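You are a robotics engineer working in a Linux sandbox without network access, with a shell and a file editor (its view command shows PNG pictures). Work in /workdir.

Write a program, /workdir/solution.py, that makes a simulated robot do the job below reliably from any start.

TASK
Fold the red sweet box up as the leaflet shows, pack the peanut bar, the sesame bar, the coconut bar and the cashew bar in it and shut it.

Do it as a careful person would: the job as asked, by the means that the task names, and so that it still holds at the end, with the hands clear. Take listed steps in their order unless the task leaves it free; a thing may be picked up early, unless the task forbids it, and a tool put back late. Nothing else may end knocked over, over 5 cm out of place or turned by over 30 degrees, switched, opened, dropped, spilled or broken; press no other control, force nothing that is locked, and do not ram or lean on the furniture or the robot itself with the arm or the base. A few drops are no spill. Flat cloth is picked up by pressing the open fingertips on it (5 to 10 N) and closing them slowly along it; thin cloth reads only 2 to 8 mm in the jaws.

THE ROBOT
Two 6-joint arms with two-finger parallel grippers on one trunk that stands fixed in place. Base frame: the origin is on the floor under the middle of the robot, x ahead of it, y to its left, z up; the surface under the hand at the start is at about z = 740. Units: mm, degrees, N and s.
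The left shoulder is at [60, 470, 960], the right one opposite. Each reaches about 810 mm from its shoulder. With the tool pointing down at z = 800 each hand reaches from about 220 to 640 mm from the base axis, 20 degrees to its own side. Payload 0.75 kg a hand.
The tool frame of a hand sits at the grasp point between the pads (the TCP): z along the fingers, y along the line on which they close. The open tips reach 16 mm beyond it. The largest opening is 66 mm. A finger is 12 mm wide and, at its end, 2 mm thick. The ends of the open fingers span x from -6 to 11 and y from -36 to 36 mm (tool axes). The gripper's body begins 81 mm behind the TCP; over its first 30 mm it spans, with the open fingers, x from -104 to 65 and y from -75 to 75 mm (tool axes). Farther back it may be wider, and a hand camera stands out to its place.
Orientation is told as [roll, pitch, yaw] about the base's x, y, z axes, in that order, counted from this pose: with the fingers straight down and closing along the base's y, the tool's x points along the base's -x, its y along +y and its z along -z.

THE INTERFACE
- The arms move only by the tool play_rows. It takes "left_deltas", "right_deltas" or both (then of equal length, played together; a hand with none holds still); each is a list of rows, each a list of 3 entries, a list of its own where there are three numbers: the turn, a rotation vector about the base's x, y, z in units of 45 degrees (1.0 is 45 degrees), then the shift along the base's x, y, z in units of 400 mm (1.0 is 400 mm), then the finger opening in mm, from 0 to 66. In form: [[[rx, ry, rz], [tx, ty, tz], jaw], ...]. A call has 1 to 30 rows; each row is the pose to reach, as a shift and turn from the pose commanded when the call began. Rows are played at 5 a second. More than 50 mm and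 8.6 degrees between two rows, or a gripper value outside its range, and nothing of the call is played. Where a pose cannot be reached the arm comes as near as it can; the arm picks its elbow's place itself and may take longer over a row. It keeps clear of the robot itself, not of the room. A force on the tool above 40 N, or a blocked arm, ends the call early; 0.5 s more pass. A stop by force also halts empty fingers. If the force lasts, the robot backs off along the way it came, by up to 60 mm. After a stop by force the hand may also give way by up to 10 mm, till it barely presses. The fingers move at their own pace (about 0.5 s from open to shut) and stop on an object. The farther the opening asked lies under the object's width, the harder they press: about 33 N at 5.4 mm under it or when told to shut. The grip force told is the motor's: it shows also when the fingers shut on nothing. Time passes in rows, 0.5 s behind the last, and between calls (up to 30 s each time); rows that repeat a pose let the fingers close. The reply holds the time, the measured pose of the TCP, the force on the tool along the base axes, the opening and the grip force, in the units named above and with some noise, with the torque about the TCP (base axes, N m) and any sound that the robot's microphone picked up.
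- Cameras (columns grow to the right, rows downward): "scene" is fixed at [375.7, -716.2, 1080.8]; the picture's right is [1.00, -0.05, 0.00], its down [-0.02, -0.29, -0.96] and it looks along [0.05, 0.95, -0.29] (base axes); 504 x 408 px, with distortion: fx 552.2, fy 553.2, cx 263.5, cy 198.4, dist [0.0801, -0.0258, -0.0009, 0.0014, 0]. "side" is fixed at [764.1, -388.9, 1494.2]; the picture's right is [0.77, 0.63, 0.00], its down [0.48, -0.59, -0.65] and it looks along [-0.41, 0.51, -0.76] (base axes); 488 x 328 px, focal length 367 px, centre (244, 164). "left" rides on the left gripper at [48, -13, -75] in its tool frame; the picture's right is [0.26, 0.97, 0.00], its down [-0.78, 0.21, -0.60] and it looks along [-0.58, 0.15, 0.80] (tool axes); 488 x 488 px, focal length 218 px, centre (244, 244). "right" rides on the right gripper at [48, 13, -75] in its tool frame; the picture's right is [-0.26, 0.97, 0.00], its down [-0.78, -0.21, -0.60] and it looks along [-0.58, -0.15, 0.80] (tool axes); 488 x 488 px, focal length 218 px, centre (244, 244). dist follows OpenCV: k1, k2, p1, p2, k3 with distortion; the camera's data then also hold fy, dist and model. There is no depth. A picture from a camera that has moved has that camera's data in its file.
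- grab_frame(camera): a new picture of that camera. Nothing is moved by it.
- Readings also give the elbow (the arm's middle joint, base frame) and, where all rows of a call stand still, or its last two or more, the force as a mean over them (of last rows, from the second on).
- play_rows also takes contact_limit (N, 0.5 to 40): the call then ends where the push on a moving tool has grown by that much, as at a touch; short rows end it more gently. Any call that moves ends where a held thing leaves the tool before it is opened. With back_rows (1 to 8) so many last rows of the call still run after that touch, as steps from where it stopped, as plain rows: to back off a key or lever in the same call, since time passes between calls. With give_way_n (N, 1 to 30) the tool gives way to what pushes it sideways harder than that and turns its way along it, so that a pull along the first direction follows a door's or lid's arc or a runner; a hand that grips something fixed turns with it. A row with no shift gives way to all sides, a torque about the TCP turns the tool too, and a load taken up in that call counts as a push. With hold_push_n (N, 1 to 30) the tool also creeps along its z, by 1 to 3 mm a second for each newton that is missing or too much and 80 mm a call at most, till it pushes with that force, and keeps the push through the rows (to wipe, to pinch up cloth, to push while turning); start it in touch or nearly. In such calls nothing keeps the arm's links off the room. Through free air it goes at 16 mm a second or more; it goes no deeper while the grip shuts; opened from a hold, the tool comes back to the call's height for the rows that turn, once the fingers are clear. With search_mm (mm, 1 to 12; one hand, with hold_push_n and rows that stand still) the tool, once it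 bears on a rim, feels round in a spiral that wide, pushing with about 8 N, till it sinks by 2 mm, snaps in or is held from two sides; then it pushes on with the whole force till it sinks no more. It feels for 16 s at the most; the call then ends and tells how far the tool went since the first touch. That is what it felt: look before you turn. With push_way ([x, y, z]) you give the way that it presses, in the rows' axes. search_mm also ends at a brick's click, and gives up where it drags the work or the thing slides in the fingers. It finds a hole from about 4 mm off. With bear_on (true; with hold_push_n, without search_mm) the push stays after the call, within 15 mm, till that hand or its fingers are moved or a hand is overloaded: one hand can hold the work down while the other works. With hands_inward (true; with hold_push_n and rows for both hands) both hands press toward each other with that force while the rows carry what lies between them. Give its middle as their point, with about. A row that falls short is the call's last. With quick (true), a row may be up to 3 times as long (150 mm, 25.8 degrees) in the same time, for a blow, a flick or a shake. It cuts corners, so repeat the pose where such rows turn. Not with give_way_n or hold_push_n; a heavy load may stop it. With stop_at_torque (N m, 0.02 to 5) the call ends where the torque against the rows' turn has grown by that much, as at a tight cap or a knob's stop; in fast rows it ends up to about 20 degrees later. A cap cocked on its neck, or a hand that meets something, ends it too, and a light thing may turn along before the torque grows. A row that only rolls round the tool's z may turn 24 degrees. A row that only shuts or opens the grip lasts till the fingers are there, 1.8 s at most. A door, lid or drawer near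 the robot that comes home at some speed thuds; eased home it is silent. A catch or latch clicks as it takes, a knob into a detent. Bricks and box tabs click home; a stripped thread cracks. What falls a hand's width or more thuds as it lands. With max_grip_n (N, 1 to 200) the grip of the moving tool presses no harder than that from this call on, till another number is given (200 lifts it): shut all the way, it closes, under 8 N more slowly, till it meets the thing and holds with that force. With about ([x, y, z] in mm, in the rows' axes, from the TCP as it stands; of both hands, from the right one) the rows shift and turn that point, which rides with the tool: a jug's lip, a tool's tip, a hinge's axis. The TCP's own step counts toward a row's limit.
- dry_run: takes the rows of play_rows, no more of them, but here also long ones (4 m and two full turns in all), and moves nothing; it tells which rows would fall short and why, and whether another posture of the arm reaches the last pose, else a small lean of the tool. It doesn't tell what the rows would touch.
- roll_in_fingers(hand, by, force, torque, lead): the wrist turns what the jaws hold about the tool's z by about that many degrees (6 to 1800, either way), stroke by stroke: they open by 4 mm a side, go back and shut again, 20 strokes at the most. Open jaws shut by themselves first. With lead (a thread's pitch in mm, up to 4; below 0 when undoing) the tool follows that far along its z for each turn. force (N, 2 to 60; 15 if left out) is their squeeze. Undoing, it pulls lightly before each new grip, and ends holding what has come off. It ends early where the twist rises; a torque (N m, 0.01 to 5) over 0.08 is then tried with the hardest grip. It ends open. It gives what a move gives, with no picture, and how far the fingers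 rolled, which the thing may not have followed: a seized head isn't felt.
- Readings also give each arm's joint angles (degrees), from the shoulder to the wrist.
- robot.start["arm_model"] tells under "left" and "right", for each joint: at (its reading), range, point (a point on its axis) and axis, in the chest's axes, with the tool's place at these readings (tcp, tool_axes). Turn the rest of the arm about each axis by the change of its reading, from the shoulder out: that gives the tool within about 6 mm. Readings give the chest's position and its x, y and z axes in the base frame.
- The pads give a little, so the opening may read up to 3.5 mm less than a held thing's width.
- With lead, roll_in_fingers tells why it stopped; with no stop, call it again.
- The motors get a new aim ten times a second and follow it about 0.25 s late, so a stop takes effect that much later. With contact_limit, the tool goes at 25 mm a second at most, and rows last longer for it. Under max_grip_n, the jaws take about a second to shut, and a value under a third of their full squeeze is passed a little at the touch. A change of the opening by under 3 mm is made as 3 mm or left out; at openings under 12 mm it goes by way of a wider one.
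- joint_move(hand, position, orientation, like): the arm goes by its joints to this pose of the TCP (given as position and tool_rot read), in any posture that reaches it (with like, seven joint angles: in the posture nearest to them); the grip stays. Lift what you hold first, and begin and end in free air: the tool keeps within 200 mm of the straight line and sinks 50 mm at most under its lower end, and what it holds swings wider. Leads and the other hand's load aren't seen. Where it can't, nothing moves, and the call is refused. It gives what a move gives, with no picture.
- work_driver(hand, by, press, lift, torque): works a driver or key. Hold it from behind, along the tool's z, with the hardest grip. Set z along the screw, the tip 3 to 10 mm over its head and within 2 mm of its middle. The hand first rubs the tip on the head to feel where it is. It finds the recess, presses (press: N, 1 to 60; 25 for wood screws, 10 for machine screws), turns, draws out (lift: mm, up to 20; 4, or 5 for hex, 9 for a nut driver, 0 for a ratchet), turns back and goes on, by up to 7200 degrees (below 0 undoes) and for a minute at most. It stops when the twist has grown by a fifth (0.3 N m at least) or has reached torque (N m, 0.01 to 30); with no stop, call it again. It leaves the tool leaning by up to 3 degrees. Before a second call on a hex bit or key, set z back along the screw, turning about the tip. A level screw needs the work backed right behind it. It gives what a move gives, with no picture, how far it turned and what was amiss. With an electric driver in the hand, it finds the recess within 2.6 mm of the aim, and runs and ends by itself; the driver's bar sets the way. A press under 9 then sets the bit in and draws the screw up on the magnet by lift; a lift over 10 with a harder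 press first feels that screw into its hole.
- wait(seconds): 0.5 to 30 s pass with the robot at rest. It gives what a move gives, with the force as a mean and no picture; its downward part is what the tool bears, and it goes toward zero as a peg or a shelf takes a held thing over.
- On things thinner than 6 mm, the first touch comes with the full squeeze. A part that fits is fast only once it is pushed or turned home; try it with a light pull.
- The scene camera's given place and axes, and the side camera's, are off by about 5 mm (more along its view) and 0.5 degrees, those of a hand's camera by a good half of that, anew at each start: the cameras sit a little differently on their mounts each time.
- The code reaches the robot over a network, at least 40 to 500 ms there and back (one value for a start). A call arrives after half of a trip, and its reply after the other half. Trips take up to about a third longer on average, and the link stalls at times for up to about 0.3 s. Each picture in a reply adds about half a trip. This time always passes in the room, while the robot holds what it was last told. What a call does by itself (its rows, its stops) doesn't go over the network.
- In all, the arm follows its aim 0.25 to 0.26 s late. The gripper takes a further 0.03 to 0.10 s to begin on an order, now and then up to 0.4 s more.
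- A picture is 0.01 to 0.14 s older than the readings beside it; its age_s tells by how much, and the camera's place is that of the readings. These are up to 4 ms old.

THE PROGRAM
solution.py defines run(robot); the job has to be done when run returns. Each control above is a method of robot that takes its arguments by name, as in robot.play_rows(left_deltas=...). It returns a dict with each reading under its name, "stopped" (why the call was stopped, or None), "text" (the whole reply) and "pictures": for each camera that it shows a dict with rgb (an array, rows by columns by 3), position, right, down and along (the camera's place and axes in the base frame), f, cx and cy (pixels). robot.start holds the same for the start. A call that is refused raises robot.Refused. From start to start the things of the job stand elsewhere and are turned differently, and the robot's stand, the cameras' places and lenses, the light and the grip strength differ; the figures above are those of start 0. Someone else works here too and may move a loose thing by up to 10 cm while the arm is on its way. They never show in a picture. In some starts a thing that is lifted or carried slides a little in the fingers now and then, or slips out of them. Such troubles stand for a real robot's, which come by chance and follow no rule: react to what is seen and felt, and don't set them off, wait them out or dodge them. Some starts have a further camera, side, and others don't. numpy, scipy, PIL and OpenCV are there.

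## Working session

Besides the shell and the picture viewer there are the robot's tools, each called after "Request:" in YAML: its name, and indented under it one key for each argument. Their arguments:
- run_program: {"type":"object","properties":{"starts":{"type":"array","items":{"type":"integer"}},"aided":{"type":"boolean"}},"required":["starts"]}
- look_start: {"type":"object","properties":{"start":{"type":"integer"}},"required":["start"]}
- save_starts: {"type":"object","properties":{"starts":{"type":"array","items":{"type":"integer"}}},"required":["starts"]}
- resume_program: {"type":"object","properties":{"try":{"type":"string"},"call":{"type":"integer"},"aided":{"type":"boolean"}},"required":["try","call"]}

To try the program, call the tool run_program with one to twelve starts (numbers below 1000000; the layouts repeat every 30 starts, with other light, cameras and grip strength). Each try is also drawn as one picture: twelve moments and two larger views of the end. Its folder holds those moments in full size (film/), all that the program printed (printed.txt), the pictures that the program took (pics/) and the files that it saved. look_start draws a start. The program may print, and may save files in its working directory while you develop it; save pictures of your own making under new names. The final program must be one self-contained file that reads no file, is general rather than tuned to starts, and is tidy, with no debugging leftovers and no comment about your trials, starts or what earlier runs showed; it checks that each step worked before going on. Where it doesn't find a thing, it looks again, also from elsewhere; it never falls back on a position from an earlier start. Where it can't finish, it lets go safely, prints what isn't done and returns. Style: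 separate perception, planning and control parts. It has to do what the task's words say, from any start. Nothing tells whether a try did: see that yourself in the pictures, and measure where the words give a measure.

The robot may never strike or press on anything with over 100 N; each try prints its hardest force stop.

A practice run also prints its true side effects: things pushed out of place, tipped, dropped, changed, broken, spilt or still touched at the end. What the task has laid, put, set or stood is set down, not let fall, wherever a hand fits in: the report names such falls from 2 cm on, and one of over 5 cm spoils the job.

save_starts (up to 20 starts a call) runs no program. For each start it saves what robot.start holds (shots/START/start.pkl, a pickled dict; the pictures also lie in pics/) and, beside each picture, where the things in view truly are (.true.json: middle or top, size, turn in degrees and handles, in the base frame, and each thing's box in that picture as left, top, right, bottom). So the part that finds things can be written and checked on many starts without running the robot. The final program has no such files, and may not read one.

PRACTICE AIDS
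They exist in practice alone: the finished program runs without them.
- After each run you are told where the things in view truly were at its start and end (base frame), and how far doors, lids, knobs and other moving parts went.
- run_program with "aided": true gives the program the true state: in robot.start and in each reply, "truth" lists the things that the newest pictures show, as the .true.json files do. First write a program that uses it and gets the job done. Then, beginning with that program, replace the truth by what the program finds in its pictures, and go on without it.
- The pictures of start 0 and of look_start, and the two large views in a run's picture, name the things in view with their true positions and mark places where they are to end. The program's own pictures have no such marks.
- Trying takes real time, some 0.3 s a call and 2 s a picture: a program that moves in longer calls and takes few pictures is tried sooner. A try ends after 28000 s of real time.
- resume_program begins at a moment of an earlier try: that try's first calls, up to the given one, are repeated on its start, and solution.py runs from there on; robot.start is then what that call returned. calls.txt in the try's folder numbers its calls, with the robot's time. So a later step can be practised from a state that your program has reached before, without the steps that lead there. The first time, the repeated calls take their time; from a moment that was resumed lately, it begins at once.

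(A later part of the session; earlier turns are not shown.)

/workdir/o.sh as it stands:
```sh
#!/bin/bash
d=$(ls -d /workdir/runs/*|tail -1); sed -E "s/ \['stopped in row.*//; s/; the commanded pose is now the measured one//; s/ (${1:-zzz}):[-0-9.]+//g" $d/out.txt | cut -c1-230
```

```bash
cd /workdir && cat src/30_control.py src/40_planning.py
```

```text
# ======================================================================= control

class Pose:
    """A true pose of a hand: where its point (tool frame) is, its axes, its opening and its push."""

    def __init__(self, at, R, jaw=0.0, point=TIP, push=(0, 0, 0)):
        self.at, self.R, self.jaw, self.point, self.push = vec(*at), R, float(jaw), point, vec(*push)

    @property
    def tcp(self):
        return self.at - self.R @ self.point

    def but(self, **changes):
        return Pose(**{**vars(self), **changes})

    def shifted(self, shift):
        return self.but(at=self.at + shift)

    def turned(self, pivot, rotvec):
        return self.but(at=pivot + turn(rotvec) @ (self.at - pivot), R=turn(rotvec) @ self.R)

    def backed(self, distance):
        return self.but(at=self.at - distance * self.R[:, 2], push=(0, 0, 0))

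    def outline(self):
        return hand_points(self.jaw) @ self.R.T + self.tcp

    def toward(self, other, share):
        start = self.tcp + self.R @ other.point
        return Pose(start + (other.at - start) * share, turn(turn_of(other.R @ self.R.T) * share) @ self.R,
                    self.jaw + (other.jaw - self.jaw) * share, other.point,
                    self.push + (other.push - self.push) * share)


class Arm:
    """What is known of one arm: its readings, its command, and how the joints trail that command."""

    FRICTION = vec(0.17, 0.73, 0.42, 0.22, 0.27, 0.2)
    STIFFNESS = vec(70, 240, 250, 85, 250, 20) * 1000 * DEG ** 2

    def __init__(self, hand, chain, reply):
        self.hand, self.chain = hand, chain
        self.read(reply)
        self.jaw = min(66.0, self.gap)
        self.trail = np.c_[np.zeros(6), self.FRICTION]
        self.trail_cov = np.tile(np.diag([0.3, 0.05]) ** 2, (6, 1, 1))
        self.trail[:, 0] = self.sag()
        self.lean = np.zeros(6)
        self.resync()

    def read(self, reply):
        hand = self.hand
        if hand + "_position" in reply:
            rough = np.array(reply[hand + "_joint angles"])[[0, 1, 3, 4, 5, 6]]
            pose = vec(*reply[hand + "_position"]), attitude(*reply[hand + "_tool_rot"])
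            self.q = self.chain.solve(*pose, rough)[0]
            self.gap, self.grip = reply[hand + "_finger_gap"], reply[hand + "_gripper_force"]
            self.force = vec(*reply[hand + "_force"])

    def sag(self):
        p, R = self.chain.pose(self.q)
        return self.chain.solve(p + 6 * UP, R, self.q)[0] - self.q

    def give(self, point):
        """The mm by which this point of the hand yields to a newton, as a matrix."""
        J = self.chain.jacobian(self.q, point)[:3]
        return J / self.STIFFNESS @ J.T

    def resync(self):
        """The command is unknown after a call that ended early: start anew from the readings."""
        self.command = self.chain.pose(self.q + self.trail[:, 0])
        self.trail_cov[:, 0, 0] += 0.5 ** 2
        self.goal = None

    def learn(self, wanted, travelled):
        """Correct each joint's sag and friction by how far it ended from the wanted angle."""
        for j in range(6):
            self.trail_cov[j, 0, 0] += 0.03 ** 2 + (0.002 * min(travelled, 150)) ** 2
            h = vec(1, self.lean[j])
            gain = self.trail_cov[j] @ h / (h @ self.trail_cov[j] @ h + 0.07 ** 2)
            self.trail[j] += gain * (wanted[j] - self.q[j])
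            self.trail_cov[j] -= np.outer(gain, h @ self.trail_cov[j])
        self.trail[:, 1] = np.clip(self.trail[:, 1], 0.5 * self.FRICTION, 1.5 * self.FRICTION)


class Rig:
    """Moves the hands through true poses and takes pictures."""

    def __init__(self, robot):
        start = robot.start
        self.robot, self.reply = robot, start
        chains = {h: Chain(start["arm_model"][h], start["chest position"], start["chest axes"]) for h in HANDS}
        self.world = World(chains)
        self.arms = {h: Arm(h, chains[h], start) for h in HANDS}
        self.cameras = list(start["pictures"])
        self.sounds, self.stop = [], None

    def view(self, name, picture=None):
        view = View(name, picture or self.robot.grab_frame(camera=name)["pictures"][name])
        if name in HANDS:
            arm, (offset, axes) = self.arms[name], camera_mount(name)
            R = view.told_R @ axes.T
            view.q, view.gap = arm.chain.solve(view.told_eye - R @ offset, R, arm.q)[0], arm.gap
        self.world.place(view)
        return view

    def pose(self, hand, point=TIP):
        """Where the hand truly is."""
        arm = self.arms[hand]
        p, R = self.world.tool(hand, arm.q)
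        return Pose(p + R @ point, R, arm.jaw, point)

    def goal(self, hand):
        """Where the hand was last told to be."""
        return self.arms[hand].goal or self.pose(hand)

    def move(self, paths, step=30.0, swing=7.0, free=True, within=None, **options):
        """Take hands through their waypoints together.

        free: the hands end touching nothing; within: then mend the last pose till it is that near (mm).
        """
        paths = {h: [w] if isinstance(w, Pose) else list(w) for h, w in paths.items()}
        done = self._play(self._interpolate(paths, step, swing), free, options)
        for _ in range(3 if within and done else 0):
            off = {h: w[-1] for h, w in paths.items()
                   if np.linalg.norm(self.pose(h, w[-1].point).at - w[-1].at) > within}
            if not off:
                break
            for hand in off:
                self.arms[hand].goal = None
            self._play({h: [w] for h, w in off.items()}, True, options)
        return done

    def _interpolate(self, paths, step, swing):
        now, rows = {h: self.goal(h) for h in paths}, {h: [] for h in paths}
        for k in range(max(map(len, paths.values()))):
            then = {h: w[min(k, len(w) - 1)] for h, w in paths.items()}
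            n = max(max(np.linalg.norm(then[h].tcp - now[h].tcp) / step,
                        np.linalg.norm(turn_of(then[h].R @ now[h].R.T)) / swing,
                        np.linalg.norm(then[h].push - now[h].push) / 3) for h in paths)
            n = max(1, int(np.ceil(n - 0.05)))
            for h in paths:
                rows[h] += [now[h].toward(then[h], (i + 1) / n) for i in range(n)]
            now = then
        return rows

    def _commands(self, hand, poses, free):
        """Commanded poses that lead the joints by their friction; also the last wanted readings."""
        arm, commands = self.arms[hand], []
        q = arm.q if arm.goal is None else self.world.joints(hand, arm.goal.tcp, arm.goal.R, arm.q)[0]
        anchor = q.copy()
        for pose in poses:
            q, miss = self.world.joints(hand, pose.tcp, pose.R, q)
            if miss > 3:
                raise Trouble(f"the {hand} hand cannot reach {np.round(pose.at)}")
            moved = np.abs(q - anchor) > 0.04
            arm.lean[moved], anchor[moved] = np.sign(q - anchor)[moved], q[moved]
            load = pose.push @ arm.chain.jacobian(q, pose.at)[:3] / arm.STIFFNESS
            commands.append((*arm.chain.pose(q + load + arm.trail[:, 0] + arm.trail[:, 1] * arm.lean), pose.jaw))
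        if free:
            commands += [commands[-1]] * 2 + [(*arm.chain.pose(q + arm.trail[:, 0]), poses[-1].jaw)]
        return commands, q

    def _within_row_limits(self, commands):
        last, rows = {h: self.arms[h].command for h in commands}, {h: [] for h in commands}
        for row in zip(*commands.values()):
            steps = {h: (p - last[h][0], turn_of(R @ last[h][1].T), jaw) for h, (p, R, jaw) in zip(commands, row)}
            n = 1 + int(max(max(np.linalg.norm(shift) / 48, np.linalg.norm(spin) / 8.4)
                            for shift, spin, _ in steps.values()))
            for hand, (shift, spin, jaw) in steps.items():
                p, R = last[hand][:2]
                rows[hand] += [(p + shift * k / n, turn(spin * k / n) @ R, jaw) for k in range(1, n + 1)]
                last[hand] = rows[hand][-1]
        return rows

    def _play(self, rows, free, options):
        commands, wanted, before = {}, {}, {h: self.pose(h).at for h in rows}
        for hand, poses in rows.items():
            if self.arms[hand].goal is None:
                self.arms[hand].lean[:] = 0
            commands[hand], wanted[hand] = self._commands(hand, poses, free)
        commands = self._within_row_limits(commands)
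        while any(commands.values()):
            deltas = {}
            for hand, chunk in commands.items():
                arm = self.arms[hand]
                p0, R0 = arm.command
                deltas[hand + "_deltas"] = [[(turn_of(R @ R0.T) / 45).tolist(), ((p - p0) / 400).tolist(), jaw]
                                            for p, R, jaw in chunk[:30]]
                *arm.command, arm.jaw = chunk[:30][-1]
                commands[hand] = chunk[30:]
            if not self.call(self.robot.play_rows, **deltas, **options):
                self._recover(rows)
                return False
        for hand, poses in rows.items():
            arm = self.arms[hand]
            arm.goal = poses[-1]
            if free:
                arm.learn(wanted[hand], np.linalg.norm(self.pose(hand).at - before[hand]))
        return True

    def _recover(self, moved):
        """A stop slackens both arms: take their commands anew, and let a hand that held something press again."""
        holding = {h: arm.goal for h, arm in self.arms.items()
                   if h not in moved and arm.goal is not None and arm.goal.push.any()}
        self.stop = self.reply["stopped"] or "out of reach"
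        for hand in HANDS if self.reply["stopped"] else moved:
            self.arms[hand].resync()
        if holding and self.reply["stopped"]:
            self.move(holding, free=False)

    def call(self, control, **arguments):
        self.reply = control(**arguments)
        for arm in self.arms.values():
            arm.read(self.reply)
        self.sounds += [line for line in self.reply["text"].split("\n") if "sound" in line or "heard" in line]
        return not self.reply["stopped"] and "out of reach" not in self.reply["text"]


# ====================================================================== planning

def posture(world, hand, pose):
    """Joint readings for a pose with the wrist bent the usual way, or None if it is out of reach."""
    offset = pose.tcp - 200 * pose.R[:, 2] - world.chains[hand].points[1]
    waist = -SIGN[hand] * np.arctan2(offset[1], offset[0]) / DEG
    for forearm in (0, 70, -70):
        for roll in (0, 120, -120):
            q, miss = world.joints(hand, pose.tcp, pose.R, vec(waist, 30, 85, forearm, 60, roll))
            if miss < 1 and q[4] > 5 and abs(q[3]) < 150:
                return q
    return None


def clearance(world, pose, others):
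    """How near a hand in this pose comes to the table, the stand, the box and a cloud of other points."""
    points = pose.outline()
    stand = np.maximum(points[:, 0] - STAND_FRONT, points[:, 2] - STAND_TOP).min()
    return min(points[:, 2].min() - TABLE, stand, world.box.distances(points).min(),
               others.query(points, distance_upper_bound=60)[0].min() - 10)


def apart(pose, other):
    return cKDTree(pose.outline()).query(other.outline())[0].min()


def route(world, hand, start, end, others):
    """Waypoints that keep clear of everything: up as far as needed, across by the joints, and down."""
    others, best = cKDTree(others), (-np.inf, None)
    needed = min(14, clearance(world, start, others) - 2, clearance(world, end, others) - 2)
    for height, aside in ((0, 0), (70, 0), (110, 0), (110, 90), (160, 0), (160, 120), (230, 0), (230, 150)):
        stops = [p.shifted(max(0, TABLE + height - p.at[2]) * UP) for p in (start, end)]
        if aside:
            stops.insert(1, stops[0].toward(stops[1], 0.5).shifted(vec(0, SIGN[hand] * aside, 0)))
        joints = [posture(world, hand, p) for p in stops]
        if any(q is None for q in joints):
            continue
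        if aside:
            joints[1][5] = (joints[0][5] + joints[2][5]) / 2
        way = [stops[0]]
        for a, b in zip(joints, joints[1:]):
            for q in np.linspace(a, b, 2 + int(np.max(np.abs(b - a) * vec(2, 2, 2, 1, 1, 1)) / 13))[1:]:
                p, R = world.tool(hand, q)
                way.append(Pose(p + R @ end.point, R, end.jaw, end.point))
        checked = way + [start.toward(way[0], 0.5), end.toward(way[-1], 0.5)]
        room = min(clearance(world, p, others) for p in checked)
        if room >= needed:
            return way + [end]
        if room > best[0]:
            best = room, way + [end]
    if best[0] < 0:
        raise Trouble(f"the {hand} hand finds no free way to {np.round(end.at)}")
    return best[1]


def on_panel(box, panel, u, v, w, R, **details):
    """A pose that rides on a panel; its place and axes are given as the blank lies flat."""
    return Pose(box.at(u, v, w, panel), box.axes[INDEX[panel]] @ R, **details)


def pad(side, jaw):
    """The inner corner of the fingertip on this side (+1 or -1) of the tool's y."""
    return vec(TIP_X, side * jaw / 2, TIP_Z)


def angles(start, end, step=8.0):
    return np.linspace(start, end, 2 + int(abs(end - start) / step))[1:]


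def tool_axes(y, z, like):
    """Tool axes with the fingers along z and closing along y, of the two the one nearer to like."""
    y = y * np.sign(y @ like)
    return np.column_stack([np.cross(y, z), y, z])


def scooping(box, hand, panel, edge, outward, angle, depth, force):
    """An open hand leaning outward whose lower fingertip lies under the panel, so deep past its edge."""
    box = box.folded({panel: angle})
    slope = max(angle, 45)
    R = tool_axes(unit(outward - UP), unit(-outward - UP), vec(0, 1, 0))
    at = box.at(*edge, 0, panel) - depth * (outward * cosd(slope) + UP * sind(slope))
    return Pose(at, R, 66, pad(np.sign(R[:, 1] @ outward), 66), force * box.axes[INDEX[panel]][:, 2])


def straddling(box, fixed, moving, along, slant, like):
    """A hand with a fingertip on the outer face of each of two panels, given as (panel, u, v).

    The fingers point along the crease, turned by slant towards the open side of the fold.
    """
    a, b = box.at(*fixed[1:], 0, fixed[0]), box.at(*moving[1:], 0, moving[0])
    y = unit(b - a)
    into = np.cross(along, y)
    into *= np.sign(into @ (box.axes[INDEX[fixed[0]]][:, 2] + box.axes[INDEX[moving[0]]][:, 2]
                            + 0.05 * ((a + b) / 2 - box.pivots[INDEX[moving[0]]])))
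    R = tool_axes(y, along * cosd(slant) + into * sind(slant), like)
    gap = np.linalg.norm(b - a)
    corner = vec(np.interp(slant, (0, 20, 70, 90), (10, 5, 5, 0)) * np.sign(R[:, 0] @ into), 0, 0)
    return Pose(b, R, gap, pad(np.sign(R[:, 1] @ y), gap) + corner)
```

```bash
cd /workdir && cat src/50_skills.py dev/dbg.py dev/x20.py
```

```text
# ======================================================================== skills

SETTLE = 7.0


class Skills:
    """Single actions of the hands on the box."""

    def __init__(self, rig):
        self.rig, self.world = rig, rig.world

    @property
    def box(self):
        return self.world.box

    def note(self, tag):
        pass

    def dwell(self, seconds=SETTLE):
        self.rig.call(self.rig.robot.wait, seconds=seconds)

    def go(self, hand, pose, back=30.0, within=1.0):
        """Through free air to a pose, the last stretch along the fingers."""
        rig, other = self.rig, OTHER[hand]
        if not rig.goal(other).push.any() and apart(rig.goal(other), pose) < 45:
            self.rest(other)
        way = route(self.world, hand, rig.goal(hand), pose.backed(back), rig.goal(other).outline())
        if not rig.move({hand: way + [pose.backed(min(back, 8)), pose]}, step=40, swing=8, within=within):
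            raise Trouble(f"the {hand} hand was stopped on its way")

    def rest(self, hand):
        s = SIGN[hand]
        self.go(hand, Pose((350, s * 200, TABLE + 150), leaning(30, s * 90), 66), back=0, within=None)

    def leave(self, hand, jaw=None, back=30.0):
        """Stop pushing, open if asked, and draw back along the fingers."""
        here = self.rig.goal(hand).but(push=(0, 0, 0))
        here = here.but(jaw=here.jaw if jaw is None else jaw)
        self.rig.move({hand: [here] * (0 if jaw is None else 3) + [here.backed(back)]}, step=15)

    def press(self, hand, u, v, toward=None, tilt=35.0, force=18.0):
        """Hold the card down on the table with the shut fingertips."""
        toward = SIGN[hand] * 90 if toward is None else toward
        touch = Pose(self.box.at(u, v, CARD + 1), leaning(tilt, toward))
        self.go(hand, touch.shifted(6 * UP), within=2)
        self.rig.move({hand: [touch, touch.but(push=-force * UP)]}, step=4, free=False)

    def unpress(self, hand):
        here = self.rig.goal(hand)
        self.rig.move({hand: [here.but(push=(0, 0, 0)).shifted(lift * UP) for lift in (4, 20, 60)]}, step=20)

    def pinch(self, hand, grip, opening=26.0):
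        self.go(hand, grip.but(jaw=opening), back=35)
        self.rig.move({hand: [grip] * 3}, free=False)

    def follow(self, hand, poses, step=6.0):
        for _ in range(3):
            if self.rig.move({hand: poses}, step=step, swing=5, free=False):
                return
            if "left the tool" not in self.rig.stop:
                break
            poses = poses[-1:]
        raise Trouble(f"the {hand} hand was stopped: {self.rig.stop}")

    def drive(self, hand, poses, ways, force, most=15.0):
        """Follow poses against creases; where the hand lags along these ways, add to the force it is given."""
        rig, last, ways = self.rig, poses[-1], np.atleast_2d(ways)
        for _ in range(4):
            self.follow(hand, [p.but(push=p.push + force) for p in poses], step=4)
            lag = ways @ (last.at - rig.pose(hand, last.point).at)
            force, poses = force + 0.9 * np.linalg.solve(ways @ rig.arms[hand].give(last.at) @ ways.T, lag) @ ways, [last]
            force = force * min(1, most / (np.linalg.norm(force) + 1e-6))
            if np.linalg.norm(lag) < 2:
                break
        return force

    def break_edges(self):
        """Press the blank between its side edges and roll both sides a little way off the table."""
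        def grips(reach, angle, tilt, force):
            box, poses = self.box, {}
            for hand, s in SIGN.items():
                inward = vec(0, -s * cosd(angle), -sind(angle))
                lift = vec(0, -s * sind(angle), cosd(angle)) * min(3, angle / 4) * (force > 0)
                poses[hand] = Pose(box.at(0, s * 101.5, 0.8) - box.R @ inward * reach, box.R @ leaning(tilt, s * 90),
                                   66, pad(s, 66), box.R @ (inward * force + lift))
            return poses

        def through(*stages, **options):
            poses = [grips(*stage) for stage in stages]
            return self.rig.move({hand: [p[hand] for p in poses] for hand in HANDS}, **options)

        for hand, pose in grips(50, 0, 8, 0).items():
            self.go(hand, pose.shifted(8 * UP))
        self.look(HANDS)
        through((44, 0, 4, 0), step=3, within=0.6)
        through((41, 0, 2, 0), (41, 0, 0, 14), step=4, free=False)
        self.note("squeezed")
        through((41, 8, -4, 14), (41, 16, -7, 14), (41, 25, -10, 13), step=3, free=False)
        self.note("lifted")
        self.dwell()
        self.note("held")
        through((43, 22, -8, 0), (62, 20, 5, 0), step=6)

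    def scoop(self, hand, panel, edge, outward, depths, to, force):
        """Put one fingertip under a raised edge and push the panel round its crease."""
        box = self.box
        poses = [scooping(box, hand, panel, edge, outward, a, np.interp(a, *depths), force * np.sqrt(a / to))
                 for a in [box[panel], *angles(box[panel], to)]]
        under = poses[0].but(push=(0, 0, 0))
        under = under.shifted(-min(4, under.at[2] - TABLE - 4) * UP)
        self.go(hand, under.shifted(outward * (depths[1][0] + 6)), back=20)
        self.follow(hand, [under] + poses, step=4)
        self.note("top")
        self.dwell()
        self.note("held")
        self.rig.move({hand: [p.but(push=(0, 0, 0)) for p in poses[:len(poses) // 3:-1]]}, step=12, free=False)
        self.leave(hand, back=40)

    def double_over(self, hand, grip, start, to):
        """Fold a panel onto its neighbour between the two fingertips; grip(angle) gives the pose."""
        self.go(hand, grip(start - 20).but(push=(0, 0, 0)), back=35)
        for a in np.arange(start, to, 30):
            self.follow(hand, [grip(b) for b in angles(a, min(to, a + 30))])
            self.note(f"at {min(to, a + 30):.0f}")
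        self.dwell()
        self.note("held")

    def carry(self, hand, wall, x, y, yaw):
        """Take the box by a side wall and slide it to another place on the table."""
        box, s = self.box, SIGN[wall]

        def grip(box):
            return on_panel(box, wall + " side", 0, s * 124, CARD / 2, leaning(90, s * 90))

        self.pinch(hand, grip(box))
        start, end = box.state, box.state.copy()
        end[[0, 1, 5]] = x, y, yaw
        self.follow(hand, [grip(Box(state)).shifted(2 * UP) for state in np.linspace(start, end, 12)[1:]], step=15)
        self.leave(hand, jaw=30, back=40)
        for name, value, spread in (("x", x, 6), ("y", y, 6), ("yaw", yaw, 3)):
            self.world.expect(name, value, spread)

    def pitch(self, hand, wall, u, crease, by):
        """With the panel beyond this crease held down, tip the base up by a side wall."""
        box, s = self.box, SIGN[wall]
        grip = on_panel(box, wall + " side", u, s * 122, CARD / 2, leaning(90, s * 90))
        pivot, axis = box.pivots[INDEX[crease]], -box.hinges[INDEX[crease]]
        grip = grip.turned(grip.at, -axis * by / 2)
        self.pinch(hand, grip)
        poses = [grip.turned(pivot, axis * a).but(push=UP * 2 * a / by) for a in np.linspace(0, by, 6)]
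        self.follow(hand, poses)
        self.note("tipped")
        self.dwell()
        self.unpress(OTHER[hand])
        self.follow(hand, poses[::-1])
        self.leave(hand, jaw=30, back=40)
import pickle,time,traceback
np.set_printoptions(precision=1,suppress=True,linewidth=220)
def log(*a): open('out.txt','a').write(' '.join(f'{x:.1f}' if isinstance(x,float) else str(x) for x in a)+'\n')
SHORT={'front wall':'front','wall top':'top','inner wall':'inner','back wall':'back','lid flap':'flap','left lid wing':'left wing','right lid wing':'right wing'}
class Spy:
    """wraps robot: counts calls, keeps truth, logs odd lines"""
    def __init__(s,robot,n=0): s.r=robot; s.start=robot.start; s.Refused=robot.Refused; s.n=n; s.T={}; s.fresh=set(); s.note(robot.start); s.views=[]
    def note(s,r):
        s.fresh=set()
        for t in r.get('truth') or []:
            n=t['name'].replace('red sweet box','').strip(); n=SHORT.get(n,n) or 'box'; s.T[n]=t; s.fresh.add(n)
    def __getattr__(s,k):
        def f(**a):
            r=getattr(s.r,k)(**a); s.n+=1; s.note(r)
            ex=[l for l in r['text'].split('\n') if not l.startswith(('time_s','left_','right_','chest','left joints allow','right joints allow','taken','stops so far'))]
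            if ex or r['stopped']: log('  !call',s.n,'stopped',r['stopped'],ex)
            return r
        return f
    def tr(s,only=None):
        t=' '.join(f"{''.join(w[0] for w in n.split()) if ' ' in n else n}:{s.T[n]['now']:.1f}" for n in PANELS if n in s.fresh and abs(s.T[n].get('now',0))>0.5 and (only is None or n in only))
        if 'box' in s.fresh: b=s.T['box']; t+=f" box{np.int32(b['centre'])} y{wrap(b['yaw']+90):.0f}"+(f" TILT{b['tilt']}" if b['tilt'] else '')
        return t
def show(rig,tag='',hands=HANDS):
    s=''
    for h in hands:
        g=rig.goal(h); p=rig.pose(h,g.point); s+=f" {h[0]}{rig.world.box.local(p.at)} e{(p.at-g.at)@rig.world.box.R} f{np.int32(rig.arms[h].force@rig.world.box.R)} g{rig.arms[h].gap:.0f}"
    log(rig.robot.n,tag,s,rig.robot.tr())
def checkpoint(rig,name):
    pickle.dump((rig.robot.n,{k:v for k,v in rig.__dict__.items() if k not in('robot','reply','world','arms')},rig.world.x,rig.world.cov,{h:dict(a.__dict__,chain=a.chain.__dict__,goal=a.goal and a.goal.__dict__) for h,a in rig.arms.items()}),open(name+'.ck','wb'))
    log('CHECKPOINT',name,rig.robot.n)
def restore(robot,data):
    n,d,x,cov,arms=pickle.loads(data); rig=Rig.__new__(Rig); rig.__dict__.update(d); rig.robot=Spy(robot,n); rig.reply=robot.start; rig.arms={}
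    for h,a in arms.items():
        A=Arm.__new__(Arm); A.__dict__.update(a); A.chain=Chain.__new__(Chain); A.chain.__dict__.update(a['chain']); A.goal=a['goal'] and Pose(**a['goal']); rig.arms[h]=A
    rig.world=World({h:a.chain for h,a in rig.arms.items()}); rig.world.x=x; rig.world.cov=cov
    return rig
_view=Rig.view
def _logged_view(rig,name,picture=None):
    v=_view(rig,name,picture); r=rig.robot
    pickle.dump(dict(name=name,pic=dict(rgb=v.rgb,position=v.told_eye,right=v.told_R[:,0],down=v.told_R[:,1],along=v.told_R[:,2],f=v.focal[0],fy=v.focal[1],cx=v.centre[0]+.5,cy=v.centre[1]+.5,dist=v.dist),q=v.q,gap=v.gap,x=rig.world.x,cov=rig.world.cov,T={n:r.T[n] for n in r.fresh},n=r.n,qs={h:(a.q,a.gap) for h,a in rig.arms.items()},chains={h:a.chain.__dict__ for h,a in rig.arms.items()}),open('views.pkl','ab'))
    return v
Rig.view=_logged_view
def calibrate(rig):
    W=rig.world; vs=[rig.view(n,p) for n,p in rig.robot.start['pictures'].items()]
    x,y,yaw=find_blank(vs)
    for n,val,sp in (('x',x,15),('y',y,15),('yaw',yaw,4)): W.expect(n,val,sp)
    W.absorb([v for v in vs if v.name not in HANDS],(10,6,3))
    W.absorb([v for v in vs if v.name in HANDS],(24,16,10,6,3,3),fingers=True)
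    c=W.box.p
    for (dx,dy,z),(r,p,y) in (((-20,150,870),(40,0,0)),((-30,130,830),(20,-15,-35)),((-20,150,800),(45,10,25))):
        rig.move({h:Pose((c[0]+dx,c[1]+s*dy,z),attitude(-s*r,p,s*y),66) for h,s in SIGN.items()})
        log('cal',W.absorb([rig.view(h) for h in HANDS],(12,8,5,3,3),fingers=True),W.box.state[:6]); show(rig)
_call=Rig.call
def _logged_call(rig,control,**a):
    ok=_call(rig,control,**a); rec={'n':rig.robot.n,'ok':ok,'stopped':rig.reply['stopped']}
    for h,A in rig.arms.items():
        if h+'_torque' in rig.reply:
            rec[h]=dict(q=A.q,cmd=A.chain.solve(*A.command,A.q)[0],w=np.r_[rig.reply[h+'_force'],rig.reply[h+'_torque']],J=A.chain.jacobian(A.q),lean=A.lean.copy(),trail=A.trail.copy(),moved=h+'_deltas' in a)
    pickle.dump(rec,open('states.pkl','ab')); return ok
Rig.call=_logged_call
_play=Rig._play
def _checked_play(rig,rows,free,options):
    W=rig.world; B=W.box; msg=''
    for h,ps in rows.items():
        q=rig.arms[h].q; worst={}; q4=999; o=OTHER[h]
        for k,p in enumerate(ps):
            q,miss=W.joints(h,p.tcp,p.R,q); q4=min(q4,abs(q[4])); P=p.outline()
            if k%2 and k!=len(ps)-1: continue
            d={'stand':np.maximum(P[:,0]-STAND_FRONT,P[:,2]-STAND_TOP).min()-10,'table':P[-len(GRIPPER):,2].min()-TABLE-22,'hand':cKDTree((rows[o][k] if o in rows else rig.goal(o)).outline()).query(P,distance_upper_bound=80)[0].min()-25,'leaflet':(605+0.55*(P[:,2]-TABLE)-P[:,0]).min()-5}
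            if free and k>2: d.update({n:x+1.4 for n,x in zip(PANELS,B.distances(P))})
            for n,x in d.items(): worst[n]=min(worst.get(n,1e9),x)
            worst['limit']=min(worst.get('limit',1e9),np.minimum(q-W.chains[h].limits[0],W.chains[h].limits[1]-q).min()-6)
        bad={n:round(float(x)) for n,x in worst.items() if x<0}
        if q4<15: bad['q4']=round(q4)
        if bad: msg+=f' {h} {bad}'
    if msg: log('   ? call',rig.robot.n+1,msg)
    return _play(rig,rows,free,options)
Rig._play=_checked_play
def _note(S,tag): show(S.rig,str(tag),[h for h in HANDS if not (S.rig.goal(h).push[2]<-10 and S.rig.goal(h).jaw==0)])
Skills.note=_note
def _look(S,cams=('side',),expect={}):
    rig=S.rig; W=rig.world
    for n,a in expect.items(): W.expect(n,a,1)
    if type(rig.robot.r).__name__=='Fake': return
    vs=[rig.view(c) for c in cams]
    for n in PANELS:
        if n!='base' and n in rig.robot.fresh: W.expect(n,rig.robot.T[n]['now'],0.3)
    for n,sp in (('x',4),('y',4),('yaw',1.5)): W.expect(n,None,sp)
    g=W.absorb(vs,(14,8,5,3,3)); log(rig.robot.n,'look',cams,g,W.box.state[[0,1,5]],rig.robot.tr())
Skills.look=_look
def snap(rig,*cams):
    if type(rig.robot.r).__name__!='Fake':
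        for c in cams: rig.view(c)
def sides(S,to=134):
    rig=S.rig
    S.break_edges(); S.look(HANDS+('side',),{'left side':14,'right side':14})
    for h,s in SIGN.items():
        S.rest(h); S.press(OTHER[h],0,-s*10,tilt=30)
        S.scoop(h,h+' side',(0,s*142.7),S.box.R@vec(0,s,0),((14,45,80),(6,7,11)),to,7.5)
        S.look((h,'side'),{h+' side':82}); S.unpress(OTHER[h])
def ears(S):
    rig=S.rig
    for h,s in SIGN.items():
        S.rest(h); S.press(OTHER[h],0,-s*32,tilt=33)
        for e,n,to in ((-1,' front ear',136),(1,' back ear',136)):
            box=S.box; R=leaning(90,s*90)@turn((0,0,180*(e<0)))
            def grip(a): return on_panel(box.folded({h+n:a}),h+n,e*(59.2+32),s*123,1.5,R,push=UP*1.5*sind(a))
            S.pinch(h,grip(0))
            S.follow(h,[grip(a) for a in angles(0,to)]); S.dwell(); S.note('held')
            S.follow(h,[grip(a) for a in angles(to,to*.6)]); S.leave(h,jaw=24,back=40)
            S.look((h,),{h+n:to*.6})
        S.unpress(OTHER[h])
def crease(S,h):
    rig=S.rig; o=OTHER[h]; toward=S.box.yaw+180
    S.press(o,88,0,toward+180,tilt=38,force=20)
    box=S.box; f0=box['front']; U=box.R[:,0]
    def state(f,b): i=min(b/2,20); return box.folded({'front':f,'top':b-i,'inner':i})
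    def grip(f,b,**k): return on_panel(state(f,b),'inner',-120,0,1.5,leaning(90,180,90),**k)
    R=grip(47,0).R; side=-np.sign(R[2,1])
    def under(f,depth,jaw=30): return Pose(state(f,0).at(-148.5,0,0,'inner')+depth*R[:,2],R,jaw,pad(side,jaw))
    a=under(f0,10); a=a.shifted(-min(4,a.at[2]-TABLE-4)*UP)
    S.go(h,a.shifted(-16*U),back=20)
    S.follow(h,[a,under(f0+3,13),under(35,22),under(47,28.5)],step=5)
    S.follow(h,[under(47,28.5,j) for j in (20,10,3)]+[grip(47,0)]*3)
    S.follow(h,[grip(f,b,push=-UP*b/30) for f,b in ((35,30),(22,65),(14,95),(6,122))],step=5)
    S.dwell(); S.note('held')
    S.follow(h,[grip(f,b,push=-UP*2+5*U) for f,b in ((20,103),(45,75))],step=5)
    S.dwell(4); S.note('held')
    S.follow(h,[grip(28,68)]); S.leave(h,jaw=30,back=45); S.look((h,'side'),{'front':24,'top':61,'inner':6})
    S.unpress(o)
def roll(S,h,r=21):
    rig=S.rig; o=OTHER[h]; toward=S.box.yaw+180
    S.press(o,48,0,toward+180,tilt=38,force=22)
    box=S.box; f0=box['front']; b0=box['top']+box['inner']; U=box.R[:,0]
    def state(f,b):
        top=np.interp(b,(b0,105,150,180),(box['top'],92,96,90)); return box.folded({'front':f,'top':top,'inner':b-top})
    def hand(at,tilt,jaw,push=(0,0,0)):
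        R=box.R@leaning(tilt,180,90); return Pose(at,R,jaw,pad(-np.sign(R[:,1]@U),jaw),push)
    def under(f,r,tilt): return hand(state(f,b0).at(-103.7+r,0,0,'front'),tilt,66,-UP*max(0,f-45)/12)
    def grip(b,more=0,f=89):
        B=state(f,b); N=B.at(-103.7+r,0,0,'front'); d=(B.at(-110.4-r,0,0,'inner')-N)@box.R
        return hand(N,np.arctan2(d[2],d[0])/DEG+more,np.linalg.norm(d),-4*UP)
    a=under(f0,10,45).shifted(-3*UP)
    S.go(h,a.shifted(-18*U),back=20); S.follow(h,[a],step=5); F=3*U
    for f,rr,t in ((42,r,45),(60,r,47),(75,r,54),(87,r,60)):
        F=S.drive(h,[under(f,rr,t)],U,F+1.5*U*(f<80)); S.note(f'f{f} F{F@U:.1f}')
    S.follow(h,[grip(b0,8).but(push=F-4*UP)]*3); S.note('gap')
    for b in (b0,80,92,104,116,130,145,160,170,179.5):
        F=S.drive(h,[grip(b)]*2,[U,UP] if 70<b<125 else U,F-U*(70<b<100)*2); S.note(f'{b:.0f} F{F@box.R}')
        if b in (104,145): snap(rig,'side','scene',h)
    g=rig.goal(h); S.follow(h,[g.but(jaw=0)]*4); S.note('shut'); S.dwell(3); S.note('held')
    S.leave(h,jaw=40,back=50); S.look((h,'side','scene')); S.unpress(OTHER[h])
def experiment(rig):
    S=Skills(rig); h='left'; o='right'
    S.unpress('left'); S.look(HANDS)
    sides(S,142); checkpoint(rig,'sides'); ears(S); checkpoint(rig,'ears')
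    S.rest('left'); S.carry('right','right',391,45,-80); S.rest('right'); S.look(HANDS+('side',)); checkpoint(rig,'turned')
    S.press(h,-88,0,S.box.yaw+180); S.pitch(o,o,25,'front',33); S.look(HANDS+('side',),{'front':16})
    crease(S,h); checkpoint(rig,'creased')
    roll(S,h); checkpoint(rig,'rolled')
```

View /workdir/start0/pics/000_side.png

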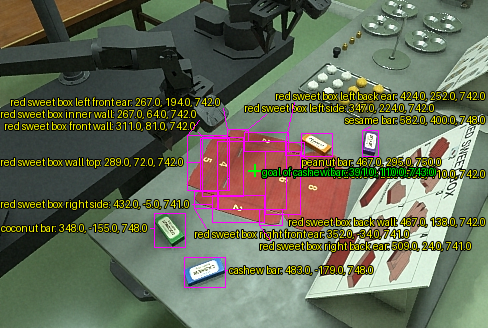

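```bash
cd /workdir && ls runs | tail -8 && ./o.sh 'lbe|rbe' | tail -60 && cat dev/x19.py | sed -n 20,75p; cat dev/see.py dev/fake.py
```

```text
025_start2
026_start2
027_start2
028_start2
029_start2
030_start2
031_start2
032_start2
48 held  l[-2.1 78.4 17.5] e[-2.1 -0.2 -3.8] f[-6 12 12] g66 ls:149.4 lfe:-40.5 rs:8.8 box[379 -25 741] y-1
52 look ('left', 'side') 432 [376.2 -26.1  -0.9] ls:88.1 lfe:-19.0 rs:8.8 box[379 -25 741] y-1
61 top  r[ -2.2 -80.3  22.4] e[-2.2 -1.7  1.1] f[-10 -14  15] g65 ls:88.0 lfe:-19.0 rs:141.0 rfe:-10.8 box[378 -27 741] y-1
62 held  r[ -2.  -78.6  20.4] e[-2.   0.  -0.9] f[-5 -8 11] g66 ls:88.0 lfe:-19.0 rs:146.3 rfe:-27.9 box[378 -27 741] y-1
66 look ('right', 'side') 446 [375.7 -27.2  -1.1] ls:88.0 lfe:-19.0 rs:86.2 rfe:-12.5 box[378 -27 741] y-1
CHECKPOINT sides 67
   ? call 77  left {'hand': -22}
79 held  l[-39.   81.7  23.2] e[-2.9  1.7 -0.6] f[ 3 -3 -4] g2 ls:89.5 lfe:135.5 rs:86.1 rfe:-12.5 box[378 -26 741] y-1
   ? call 80  left {'hand': -22}
82 look ('left',) 82 [373.9 -28.1  -1.1] ls:88.3 lfe:79.8 rs:86.1 rfe:-12.5 box[378 -26 741] y-1
   ? call 83  left {'left back ear': 0}
   ? call 86  left {'hand': -23}
88 held  l[38.6 81.  23. ] e[ 2.4  1.  -0.6] f[ 4 -2 -6] g2 ls:89.6 lfe:79.8 rs:86.1 rfe:-12.5 box[379 -26 741] y-2
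   ? call 89  left {'hand': -22}
   ? call 90  left {'hand': -9}
91 look ('left',) 138 [376.7 -27.6  -1.5] ls:88.2 lfe:79.8 rs:86.1 rfe:-12.5 box[380 -26 741] y-2
   ? call 92  right {'hand': -10}
   ? call 93  right {'hand': -10}
   ? call 104  right {'hand': -16}
106 held  r[-39.1 -80.8  22.2] e[-2.9 -0.1 -2.2] f[-1  0  8] g3 ls:88.2 lfe:79.8 rs:93.0 rfe:135.2 box[379 -29 741] y-2
   ? call 107  right {'hand': -17}
109 look ('right',) 81 [375.1 -28.1  -1.4] ls:88.2 lfe:79.8 rs:86.4 rfe:79.5 box[379 -29 741] y-2
   ? call 115  right {'hand': -18}
117 held  r[ 36.  -82.3  23.2] e[-0.2 -1.6 -1.2] f[ 6  5 -7] g2 ls:88.2 lfe:79.7 rs:86.0 rfe:79.5 box[379 -29 741] y-2
   ? call 118  right {'hand': -19}
   ? call 119  right {'hand': -7}
120 look ('right',) 115 [375.  -28.3  -1.9] ls:88.2 lfe:79.7 rs:86.6 rfe:79.5 box[379 -30 741] y-2
   ? call 121  left {'hand': -9}
CHECKPOINT ears 121
   ? call 122  left {'hand': -9}
132 look ('left', 'right', 'side') 631 [389.3  46.5 -79.7] front:0.6 lfe:79.7 rs:86.4 rfe:79.5 box[392  46 742] y-80
CHECKPOINT turned 132
143 tipped  r[  -1.  -102.1   65.2] e[-0.8  0.6 -1.2] f[19 -9 -2] g2 front:33.4 ls:86.5 lfe:79.8 rs:86.5 rfe:79.8 box[391  55 776] y-80 TILT33
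150 look ('left', 'right', 'side') 375 [392.5  48.2 -81. ] front:16.6 top:1.2 inner:0.6 ls:86.5 lfe:79.3 rs:86.5 rfe:79.2 box[395  47 743] y-81 TILT1
161 held  l[-98.3   2.1  15.5] e[-2.8  2.1 -4.2] f[-16  -9   7] g2 front:11.1 top:110.4 inner:6.6 lfe:79.3 rfe:79.2 box[395  47 741] y-81
163 held  l[-88.    2.5  40.2] e[-2.3  2.5 -5.3] f[ 1  0 -1] g2 front:41.2 top:76.6 inner:0.8 back:2.0 lfe:80.5 rfe:79.9 box[395  47 744] y-81 TILT2
167 look ('left', 'side') 311 [393.4  45.2 -80.4] front:20.5 top:64.4 lfe:79.8 rfe:79.5 box[395  47 741] y-81
CHECKPOINT creased 168
175 f42 F5.5  l[-80.2   3.2  11.1] e[-1.7  3.2 -2.7] f[-11  -5   2] g66 front:36.4 top:64.3 ls:84.9 lfe:79.8 rfe:79.5 box[392  45 741] y-81
178 f60 F11.0  l[-75.9   3.6  15.8] e[-2.   3.6 -2.3] f[ -4   6 -11] g66 front:42.6 top:64.3 back:1.4 ls:84.4 lfe:80.2 rfe:79.7 box[392  45 743] y-81 TILT1
179 f75 F13.2  l[-70.4   2.   17.4] e[-1.1  2.  -3.1] f[-7  3  1] g66 front:33.5 top:64.3 back:5.1 ls:84.4 lfe:79.9 rfe:79.6 box[392  45 747] y-81 TILT5
183 f87 F5.1  l[-62.1  -7.1  17.5] e[ 3.1 -7.1 -4. ] f[1 4 0] g66 front:23.0 top:64.3 back:7.9 ls:84.4 lfe:79.8 rfe:79.5 box[392  45 750] y-81 TILT8
   ? call 184  left {'table': -4}
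184 gap  l[-61.8  -7.7  16.4] e[ 2.7 -7.7 -5.1] f[2 2 1] g44 front:22.6 top:64.3 back:7.2 ls:84.4 lfe:79.8 rfe:79.5 box[392  45 749] y-81 TILT7
185 65 F[ 5.1 -0.   0. ]  l[-64.5  -8.8  11.6] e[ -0.1  -8.8 -10. ] f[ -4  -1 -12] g44 front:25.7 top:64.3 back:4.8 ls:84.4 lfe:79.8 rfe:79.5 box[392  45 747] y-81 TILT5
188 80 F[-2.3  0.  12.5]  l[-64.7  -0.4  20.4] e[-0.2 -0.4 -1.2] f[  1   1 -14] g41 front:30.9 top:64.3 back:8.4 ls:84.4 lfe:79.8 rfe:79.5 box[392  45 750] y-81 TILT8
192 92 F[6.7 0.  2.5]  l[-66.3   8.2  23.6] e[-1.9  8.2  2. ] f[-5  0 -7] g39 front:36.2 top:64.3 back:8.7 ls:84.4 lfe:79.8 rfe:79.5 box[393  45 751] y-81 TILT9
196 104 F[11.   0.   3.5]  l[-65.9   7.7  20.4] e[-1.5  7.7 -1.2] f[-14  -1   3] g36 front:44.4 top:64.3 back:7.1 ls:84.0 lfe:80.3 rfe:79.9 box[393  45 749] y-81 TILT7
200 116 F[11.9  0.   2.8]  l[-65.5   8.2  21.8] e[-1.   8.2  0.3] f[-19  -6   2] g33 front:49.4 top:64.3 back:7.7 ls:83.3 lfe:81.1 rfe:80.8 box[393  45 750] y-81 TILT8
201 130 F[12.8  0.   2.8]  l[-66.3   8.3  21.3] e[-1.8  8.3 -0.2] f[-20  -6   2] g26 front:56.8 top:55.0 back:7.4 ls:82.5 lfe:82.6 rfe:82.2 box[393  45 749] y-81 TILT7
  !call 202 stopped stopped in row 3 (left hand): the held thing left the tool
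  !call 203 stopped stopped in row 2 (left hand): the held thing left the tool
207 145 F[2.5 0.  2.8]  l[-59.2  -2.6  23.7] e[ 5.2 -2.6  2.1] f[-4  0  0] g23 r[50.5  4.2  6.6] e[0. 0. 0.] f[ 2 -4  2] g0 front:61.4 top:51.6 inner:-1.4 back:9.2 ls:81.6 lfe:83.2 rfe:82.8 box[394  39 752] y-79 TILT9
211 160 F[2.8 0.  2.8]  l[-65.1  -1.3  18.2] e[-0.7 -1.3 -3.4] f[-11  -5   3] g17 r[51.1  5.1  6.8] e[0. 0. 0.] f[ 2 -2  0] g0 front:58.8 top:51.5 inner:-1.3 back:7.6 ls:81.5 lfe:82.5 rfe:81.9 box[395  38 750] y-80 TILT8
212 170 F[2.4 0.  2.8]  l[-63.7  -1.3  18.8] e[ 0.8 -1.3 -2.8] f[-7 -3  1] g14 r[50.9  5.1  6.9] e[0. 0. 0.] f[ 2 -2  1] g0 front:60.4 top:51.5 inner:-1.1 back:6.7 ls:81.3 lfe:82.8 rfe:82.2 box[395  34 749] y-80 TILT7
215 180 F[-1.   0.   2.8]  l[-62.8  -1.9  18.6] e[ 1.7 -1.9 -3. ] f[-6 -4  2] g11 r[50.1  4.5  7. ] e[0. 0. 0.] f[ 2 -1  1] g0 front:64.6 top:45.6 inner:-1.6 back:6.3 ls:81.3 lfe:83.8 rfe:83.3 box[395  35 749] y-80 TILT7
216 shut  l[-63.5  -1.1  18.4] e[ 1.  -1.1 -3.2] f[-6 -4  2] g3 r[49.8  4.6  7. ] e[0. 0. 0.] f[ 1 -1  2] g0 front:77.1 top:25.9 inner:-5.5 back:5.1 ls:81.2 lfe:86.7 rfe:86.5 box[394  40 748] y-80 TILT6
217 held  l[-63.5  -1.   18.2] e[ 1.  -1.  -3.4] f[-4 -3  1] g3 r[49.7  4.5  6.9] e[0. 0. 0.] f[ 2 -1  1] g0 front:77.5 top:25.5 inner:-5.5 back:5.0 ls:81.2 lfe:86.8 rfe:86.5 box[394  40 748] y-80 TILT5
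221 look ('left', 'side', 'scene') 443 [392.9  32.  -80.3] front:44.2 top:46.9 inner:-0.7 ls:81.2 lfe:79.7 rfe:79.5 box[396  33 742] y-80
CHECKPOINT rolled 222
def crease(S,h):
    rig=S.rig; o=OTHER[h]; toward=S.box.yaw+180
    S.press(o,88,0,toward+180,tilt=38,force=20)
    box=S.box; f0=box['front']; U=box.R[:,0]
    def state(f,b): i=min(b/2,20); return box.folded({'front':f,'top':b-i,'inner':i})
    def grip(f,b,**k): return on_panel(state(f,b),'inner',-120,0,1.5,leaning(90,180,90),**k)
    R=grip(47,0).R; side=-np.sign(R[2,1])
    def under(f,depth,jaw=30): return Pose(state(f,0).at(-148.5,0,0,'inner')+depth*R[:,2],R,jaw,pad(side,jaw))
    a=under(f0,10); a=a.shifted(-min(4,a.at[2]-TABLE-4)*UP)
    S.go(h,a.shifted(-16*U),back=20)
    S.follow(h,[a,under(f0+3,13),under(35,22),under(47,28.5)],step=5)
    S.follow(h,[under(47,28.5,j) for j in (20,10,3)]+[grip(47,0)]*3); S.note('pinched')
    S.follow(h,[grip(f,b,push=-UP*b/30) for f,b in ((35,30),(22,65),(14,95),(6,122))],step=5)
    S.dwell(); S.note('held')
    S.follow(h,[grip(f,b,push=-UP*2+5*U) for f,b in ((20,103),(45,75))],step=5)
    S.dwell(4); S.note('held')
    S.follow(h,[grip(28,68)]); S.leave(h,jaw=30,back=45); S.look((h,'side'),{'front':24,'top':61,'inner':6})
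    S.unpress(o)
def front_up(S,h):
    rig=S.rig; o=OTHER[h]; toward=S.box.yaw+180
    S.press(o,48,0,toward+180,tilt=38,force=22)
    box=S.box; U=box.R[:,0]; R=box.R@leaning(45,180,90); side=-np.sign(R[:,1]@U)
    def under(f,r): return Pose(box.folded({'front':f}).at(-103.7+r,0,0,'front'),R,66,pad(side,66),-UP*max(0,f-45)/12)
    a=under(box['front'],10).shifted(-3*UP)
    S.go(h,a.shifted(-18*U),back=20); S.follow(h,[a],step=5); F=3*U
    for f in (45,60,75,89):
        F=S.drive(h,[under(f,12)],U,F+U); S.note(f'f{f} F{F@U:.1f}')
    S.dwell(); S.note('held'); rig.move({h:[under(70,12),under(45,12).shifted(-5*U)]},step=8,free=False); S.leave(h,back=40)
    S.look((h,'side'),{'front':53})
def roll(S,h,r=20):
    rig=S.rig; box=S.box; f0=box['front']; b0=box['top']+box['inner']; U=box.R[:,0]
    def state(f,b):
        top=np.interp(b,(b0,105,150,180),(box['top'],90,96,90)); return box.folded({'front':f,'top':top,'inner':b-top})
    def grip(f,b,clear=0):
        B=state(f,b); F=B.at(-110.4-r,0,0,'inner'); S_=state(max(f,80),max(b,115))
        d=box.local(S_.at(-110.4-r,0,0,'inner'))-box.local(S_.at(-103.7+r,0,0,'front'))
        R=box.R@leaning(np.arctan2(d[2],d[0])/DEG,180,90); jaw=np.linalg.norm(d)+clear
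        return Pose(F,R,jaw,pad(np.sign(R[:,1]@U),jaw))
    g=grip(f0,b0,14); S.go(h,g.backed(5),back=25); S.follow(h,[g],step=4); F=np.zeros(3)
    for f,b,c in ((62,78,14),(70,90,12),(76,102,9),(80,115,5)):
        F=S.drive(h,[grip(f,b,c)],[U,UP],F+1.2*state(f,b).axes[INDEX['inner']][:,2]); S.note(f'{f},{b} F{F@box.R}')
    snap(rig,'side','scene',h); F=(F@U)*U
    for f,b in ((82,118),(86,130),(89,145),(90,160),(90,170),(90,179.5)):
        F=S.drive(h,[grip(f,b).but(push=-5*UP)]*2,U,F+U,12); S.note(f'{f},{b} F{F@U:.1f}')
        if b==145: snap(rig,'side','scene',h)
    g=rig.goal(h); S.follow(h,[g.but(jaw=0)]*4); S.note('shut'); S.dwell(3); S.note('held')
    S.leave(h,jaw=40,back=50); S.look((h,'side','scene')); S.unpress(OTHER[h])
def experiment(rig):
    S=Skills(rig); h='left'; o='right'
    if CK is None: S.look((),{'left side':82,'right side':82})
    ears(S); checkpoint(rig,'ears')
    S.rest('left'); S.carry('right','right',391,45,-80); S.rest('right'); S.look(HANDS+('side',)); checkpoint(rig,'turned')
    S.press(h,-88,0,S.box.yaw+180); S.pitch(o,o,25,'front',33); S.look(HANDS+('side',),{'front':16})
    crease(S,h); checkpoint(rig,'creased')
    front_up(S,h); checkpoint(rig,'frontup')
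    roll(S,h); checkpoint(rig,'rolled')
"""python3 dev/see.py run camera n1,n2.. [scale] [x0,y0,x1,y1] [draw]: montage of the views taken at/after these call numbers"""
exec(open('/workdir/dev/util.py').read())
d=last_run() if sys.argv[1]=='last' else glob.glob(f'/workdir/runs/{sys.argv[1]}_*')[0]
V=load_views(d); ims=[]; labs=[]; scale=float(sys.argv[4]) if len(sys.argv)>4 else 1
for cam in sys.argv[2].split(','):
    for n in sys.argv[3].split(','):
        r=min((r for r in V if r['name']==cam),key=lambda r:abs(r['n']-int(n))); W,v=revive(r)
        im=draw(W.box,v,scale) if 'draw' in sys.argv else cv2.resize((255*(v.rgb/255.)**0.75).astype(np.uint8),None,fx=scale,fy=scale,interpolation=cv2.INTER_CUBIC)
        if len(sys.argv)>5 and ',' in sys.argv[5]:
            x0,y0,x1,y1=[int(float(a)*scale) for a in sys.argv[5].split(',')]; im=im[y0:y1,x0:x1]
        ims.append(np.ascontiguousarray(im)); labs.append(f"{cam} {r['n']}")
mont(ims,'/workdir/tmp/see.png',min(len(ims),max(1,1500//ims[0].shape[1])),labels=labs)
"""python3 dev/fake.py experiment.py x y yaw : kinematics only"""
exec(open('/workdir/dev/util.py').read())
exec(open('/workdir/dev/dbg.py').read())
def log(*a): print(*[f'{x:.1f}' if isinstance(x,float) else x for x in a])
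Arm.give=lambda *a:2*np.eye(3); Rig.call=_call; Skills.note=lambda S,t: print('  -',t,*[f"{h[0]}{np.int32(S.rig.arms[h].q)}" for h in HANDS])
Arm.learn=lambda *a:None; Arm.sag=lambda s:np.zeros(6); Arm.FRICTION=np.zeros(6); Arm.STIFFNESS=np.ones(6)*1e9; Arm.read=lambda s,r:None; Arm.gap=66
class Fake:
    fake=1; Refused=RuntimeError
    def __init__(s): s.start=start_views(2)[0]; s.rows=0
    def play_rows(s,**a):
        for h in HANDS:
            if h+'_deltas' in a:
                A=s.rig.arms[h]; D=a[h+'_deltas']; s.rows+=len(D); R0=turn(-45*vec(*D[-1][0]))@A.command[1]; p0=A.command[0]-400*vec(*D[-1][1]); pp,Rp=p0,R0
                for r,t,j in D:
                    p,R=p0+400*vec(*t),turn(45*vec(*r))@R0; A.q=A.chain.solve(p,R,A.q)[0]
                    if np.linalg.norm(p-pp)>48 or np.linalg.norm(turn_of(R@Rp.T))>8.4: print('   LONG ROW')
                    pp,Rp=p,R
                A.gap=D[-1][2]
        return dict(stopped=None,text='time_s')
    def wait(s,**a): return dict(stopped=None,text='time_s')
_init=Arm.__init__
def init(s,hand,chain,reply): s.q=chain.at.copy(); s.force=np.zeros(3); _init(s,hand,chain,reply)
Arm.__init__=init
F=Fake(); rig=F.rig=Rig(Spy(F)); CK=None
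for n,v in zip(('x','y','yaw'),sys.argv[2:]): rig.world.expect(n,float(v),1)
checkpoint=lambda *a:None; calibrate=lambda *a:None
exec(open(sys.argv[1]).read()); t=time.time(); experiment(rig); print('calls',rig.robot.n,'rows',F.rows,'cpu %.0f'%(time.time()-t))
```

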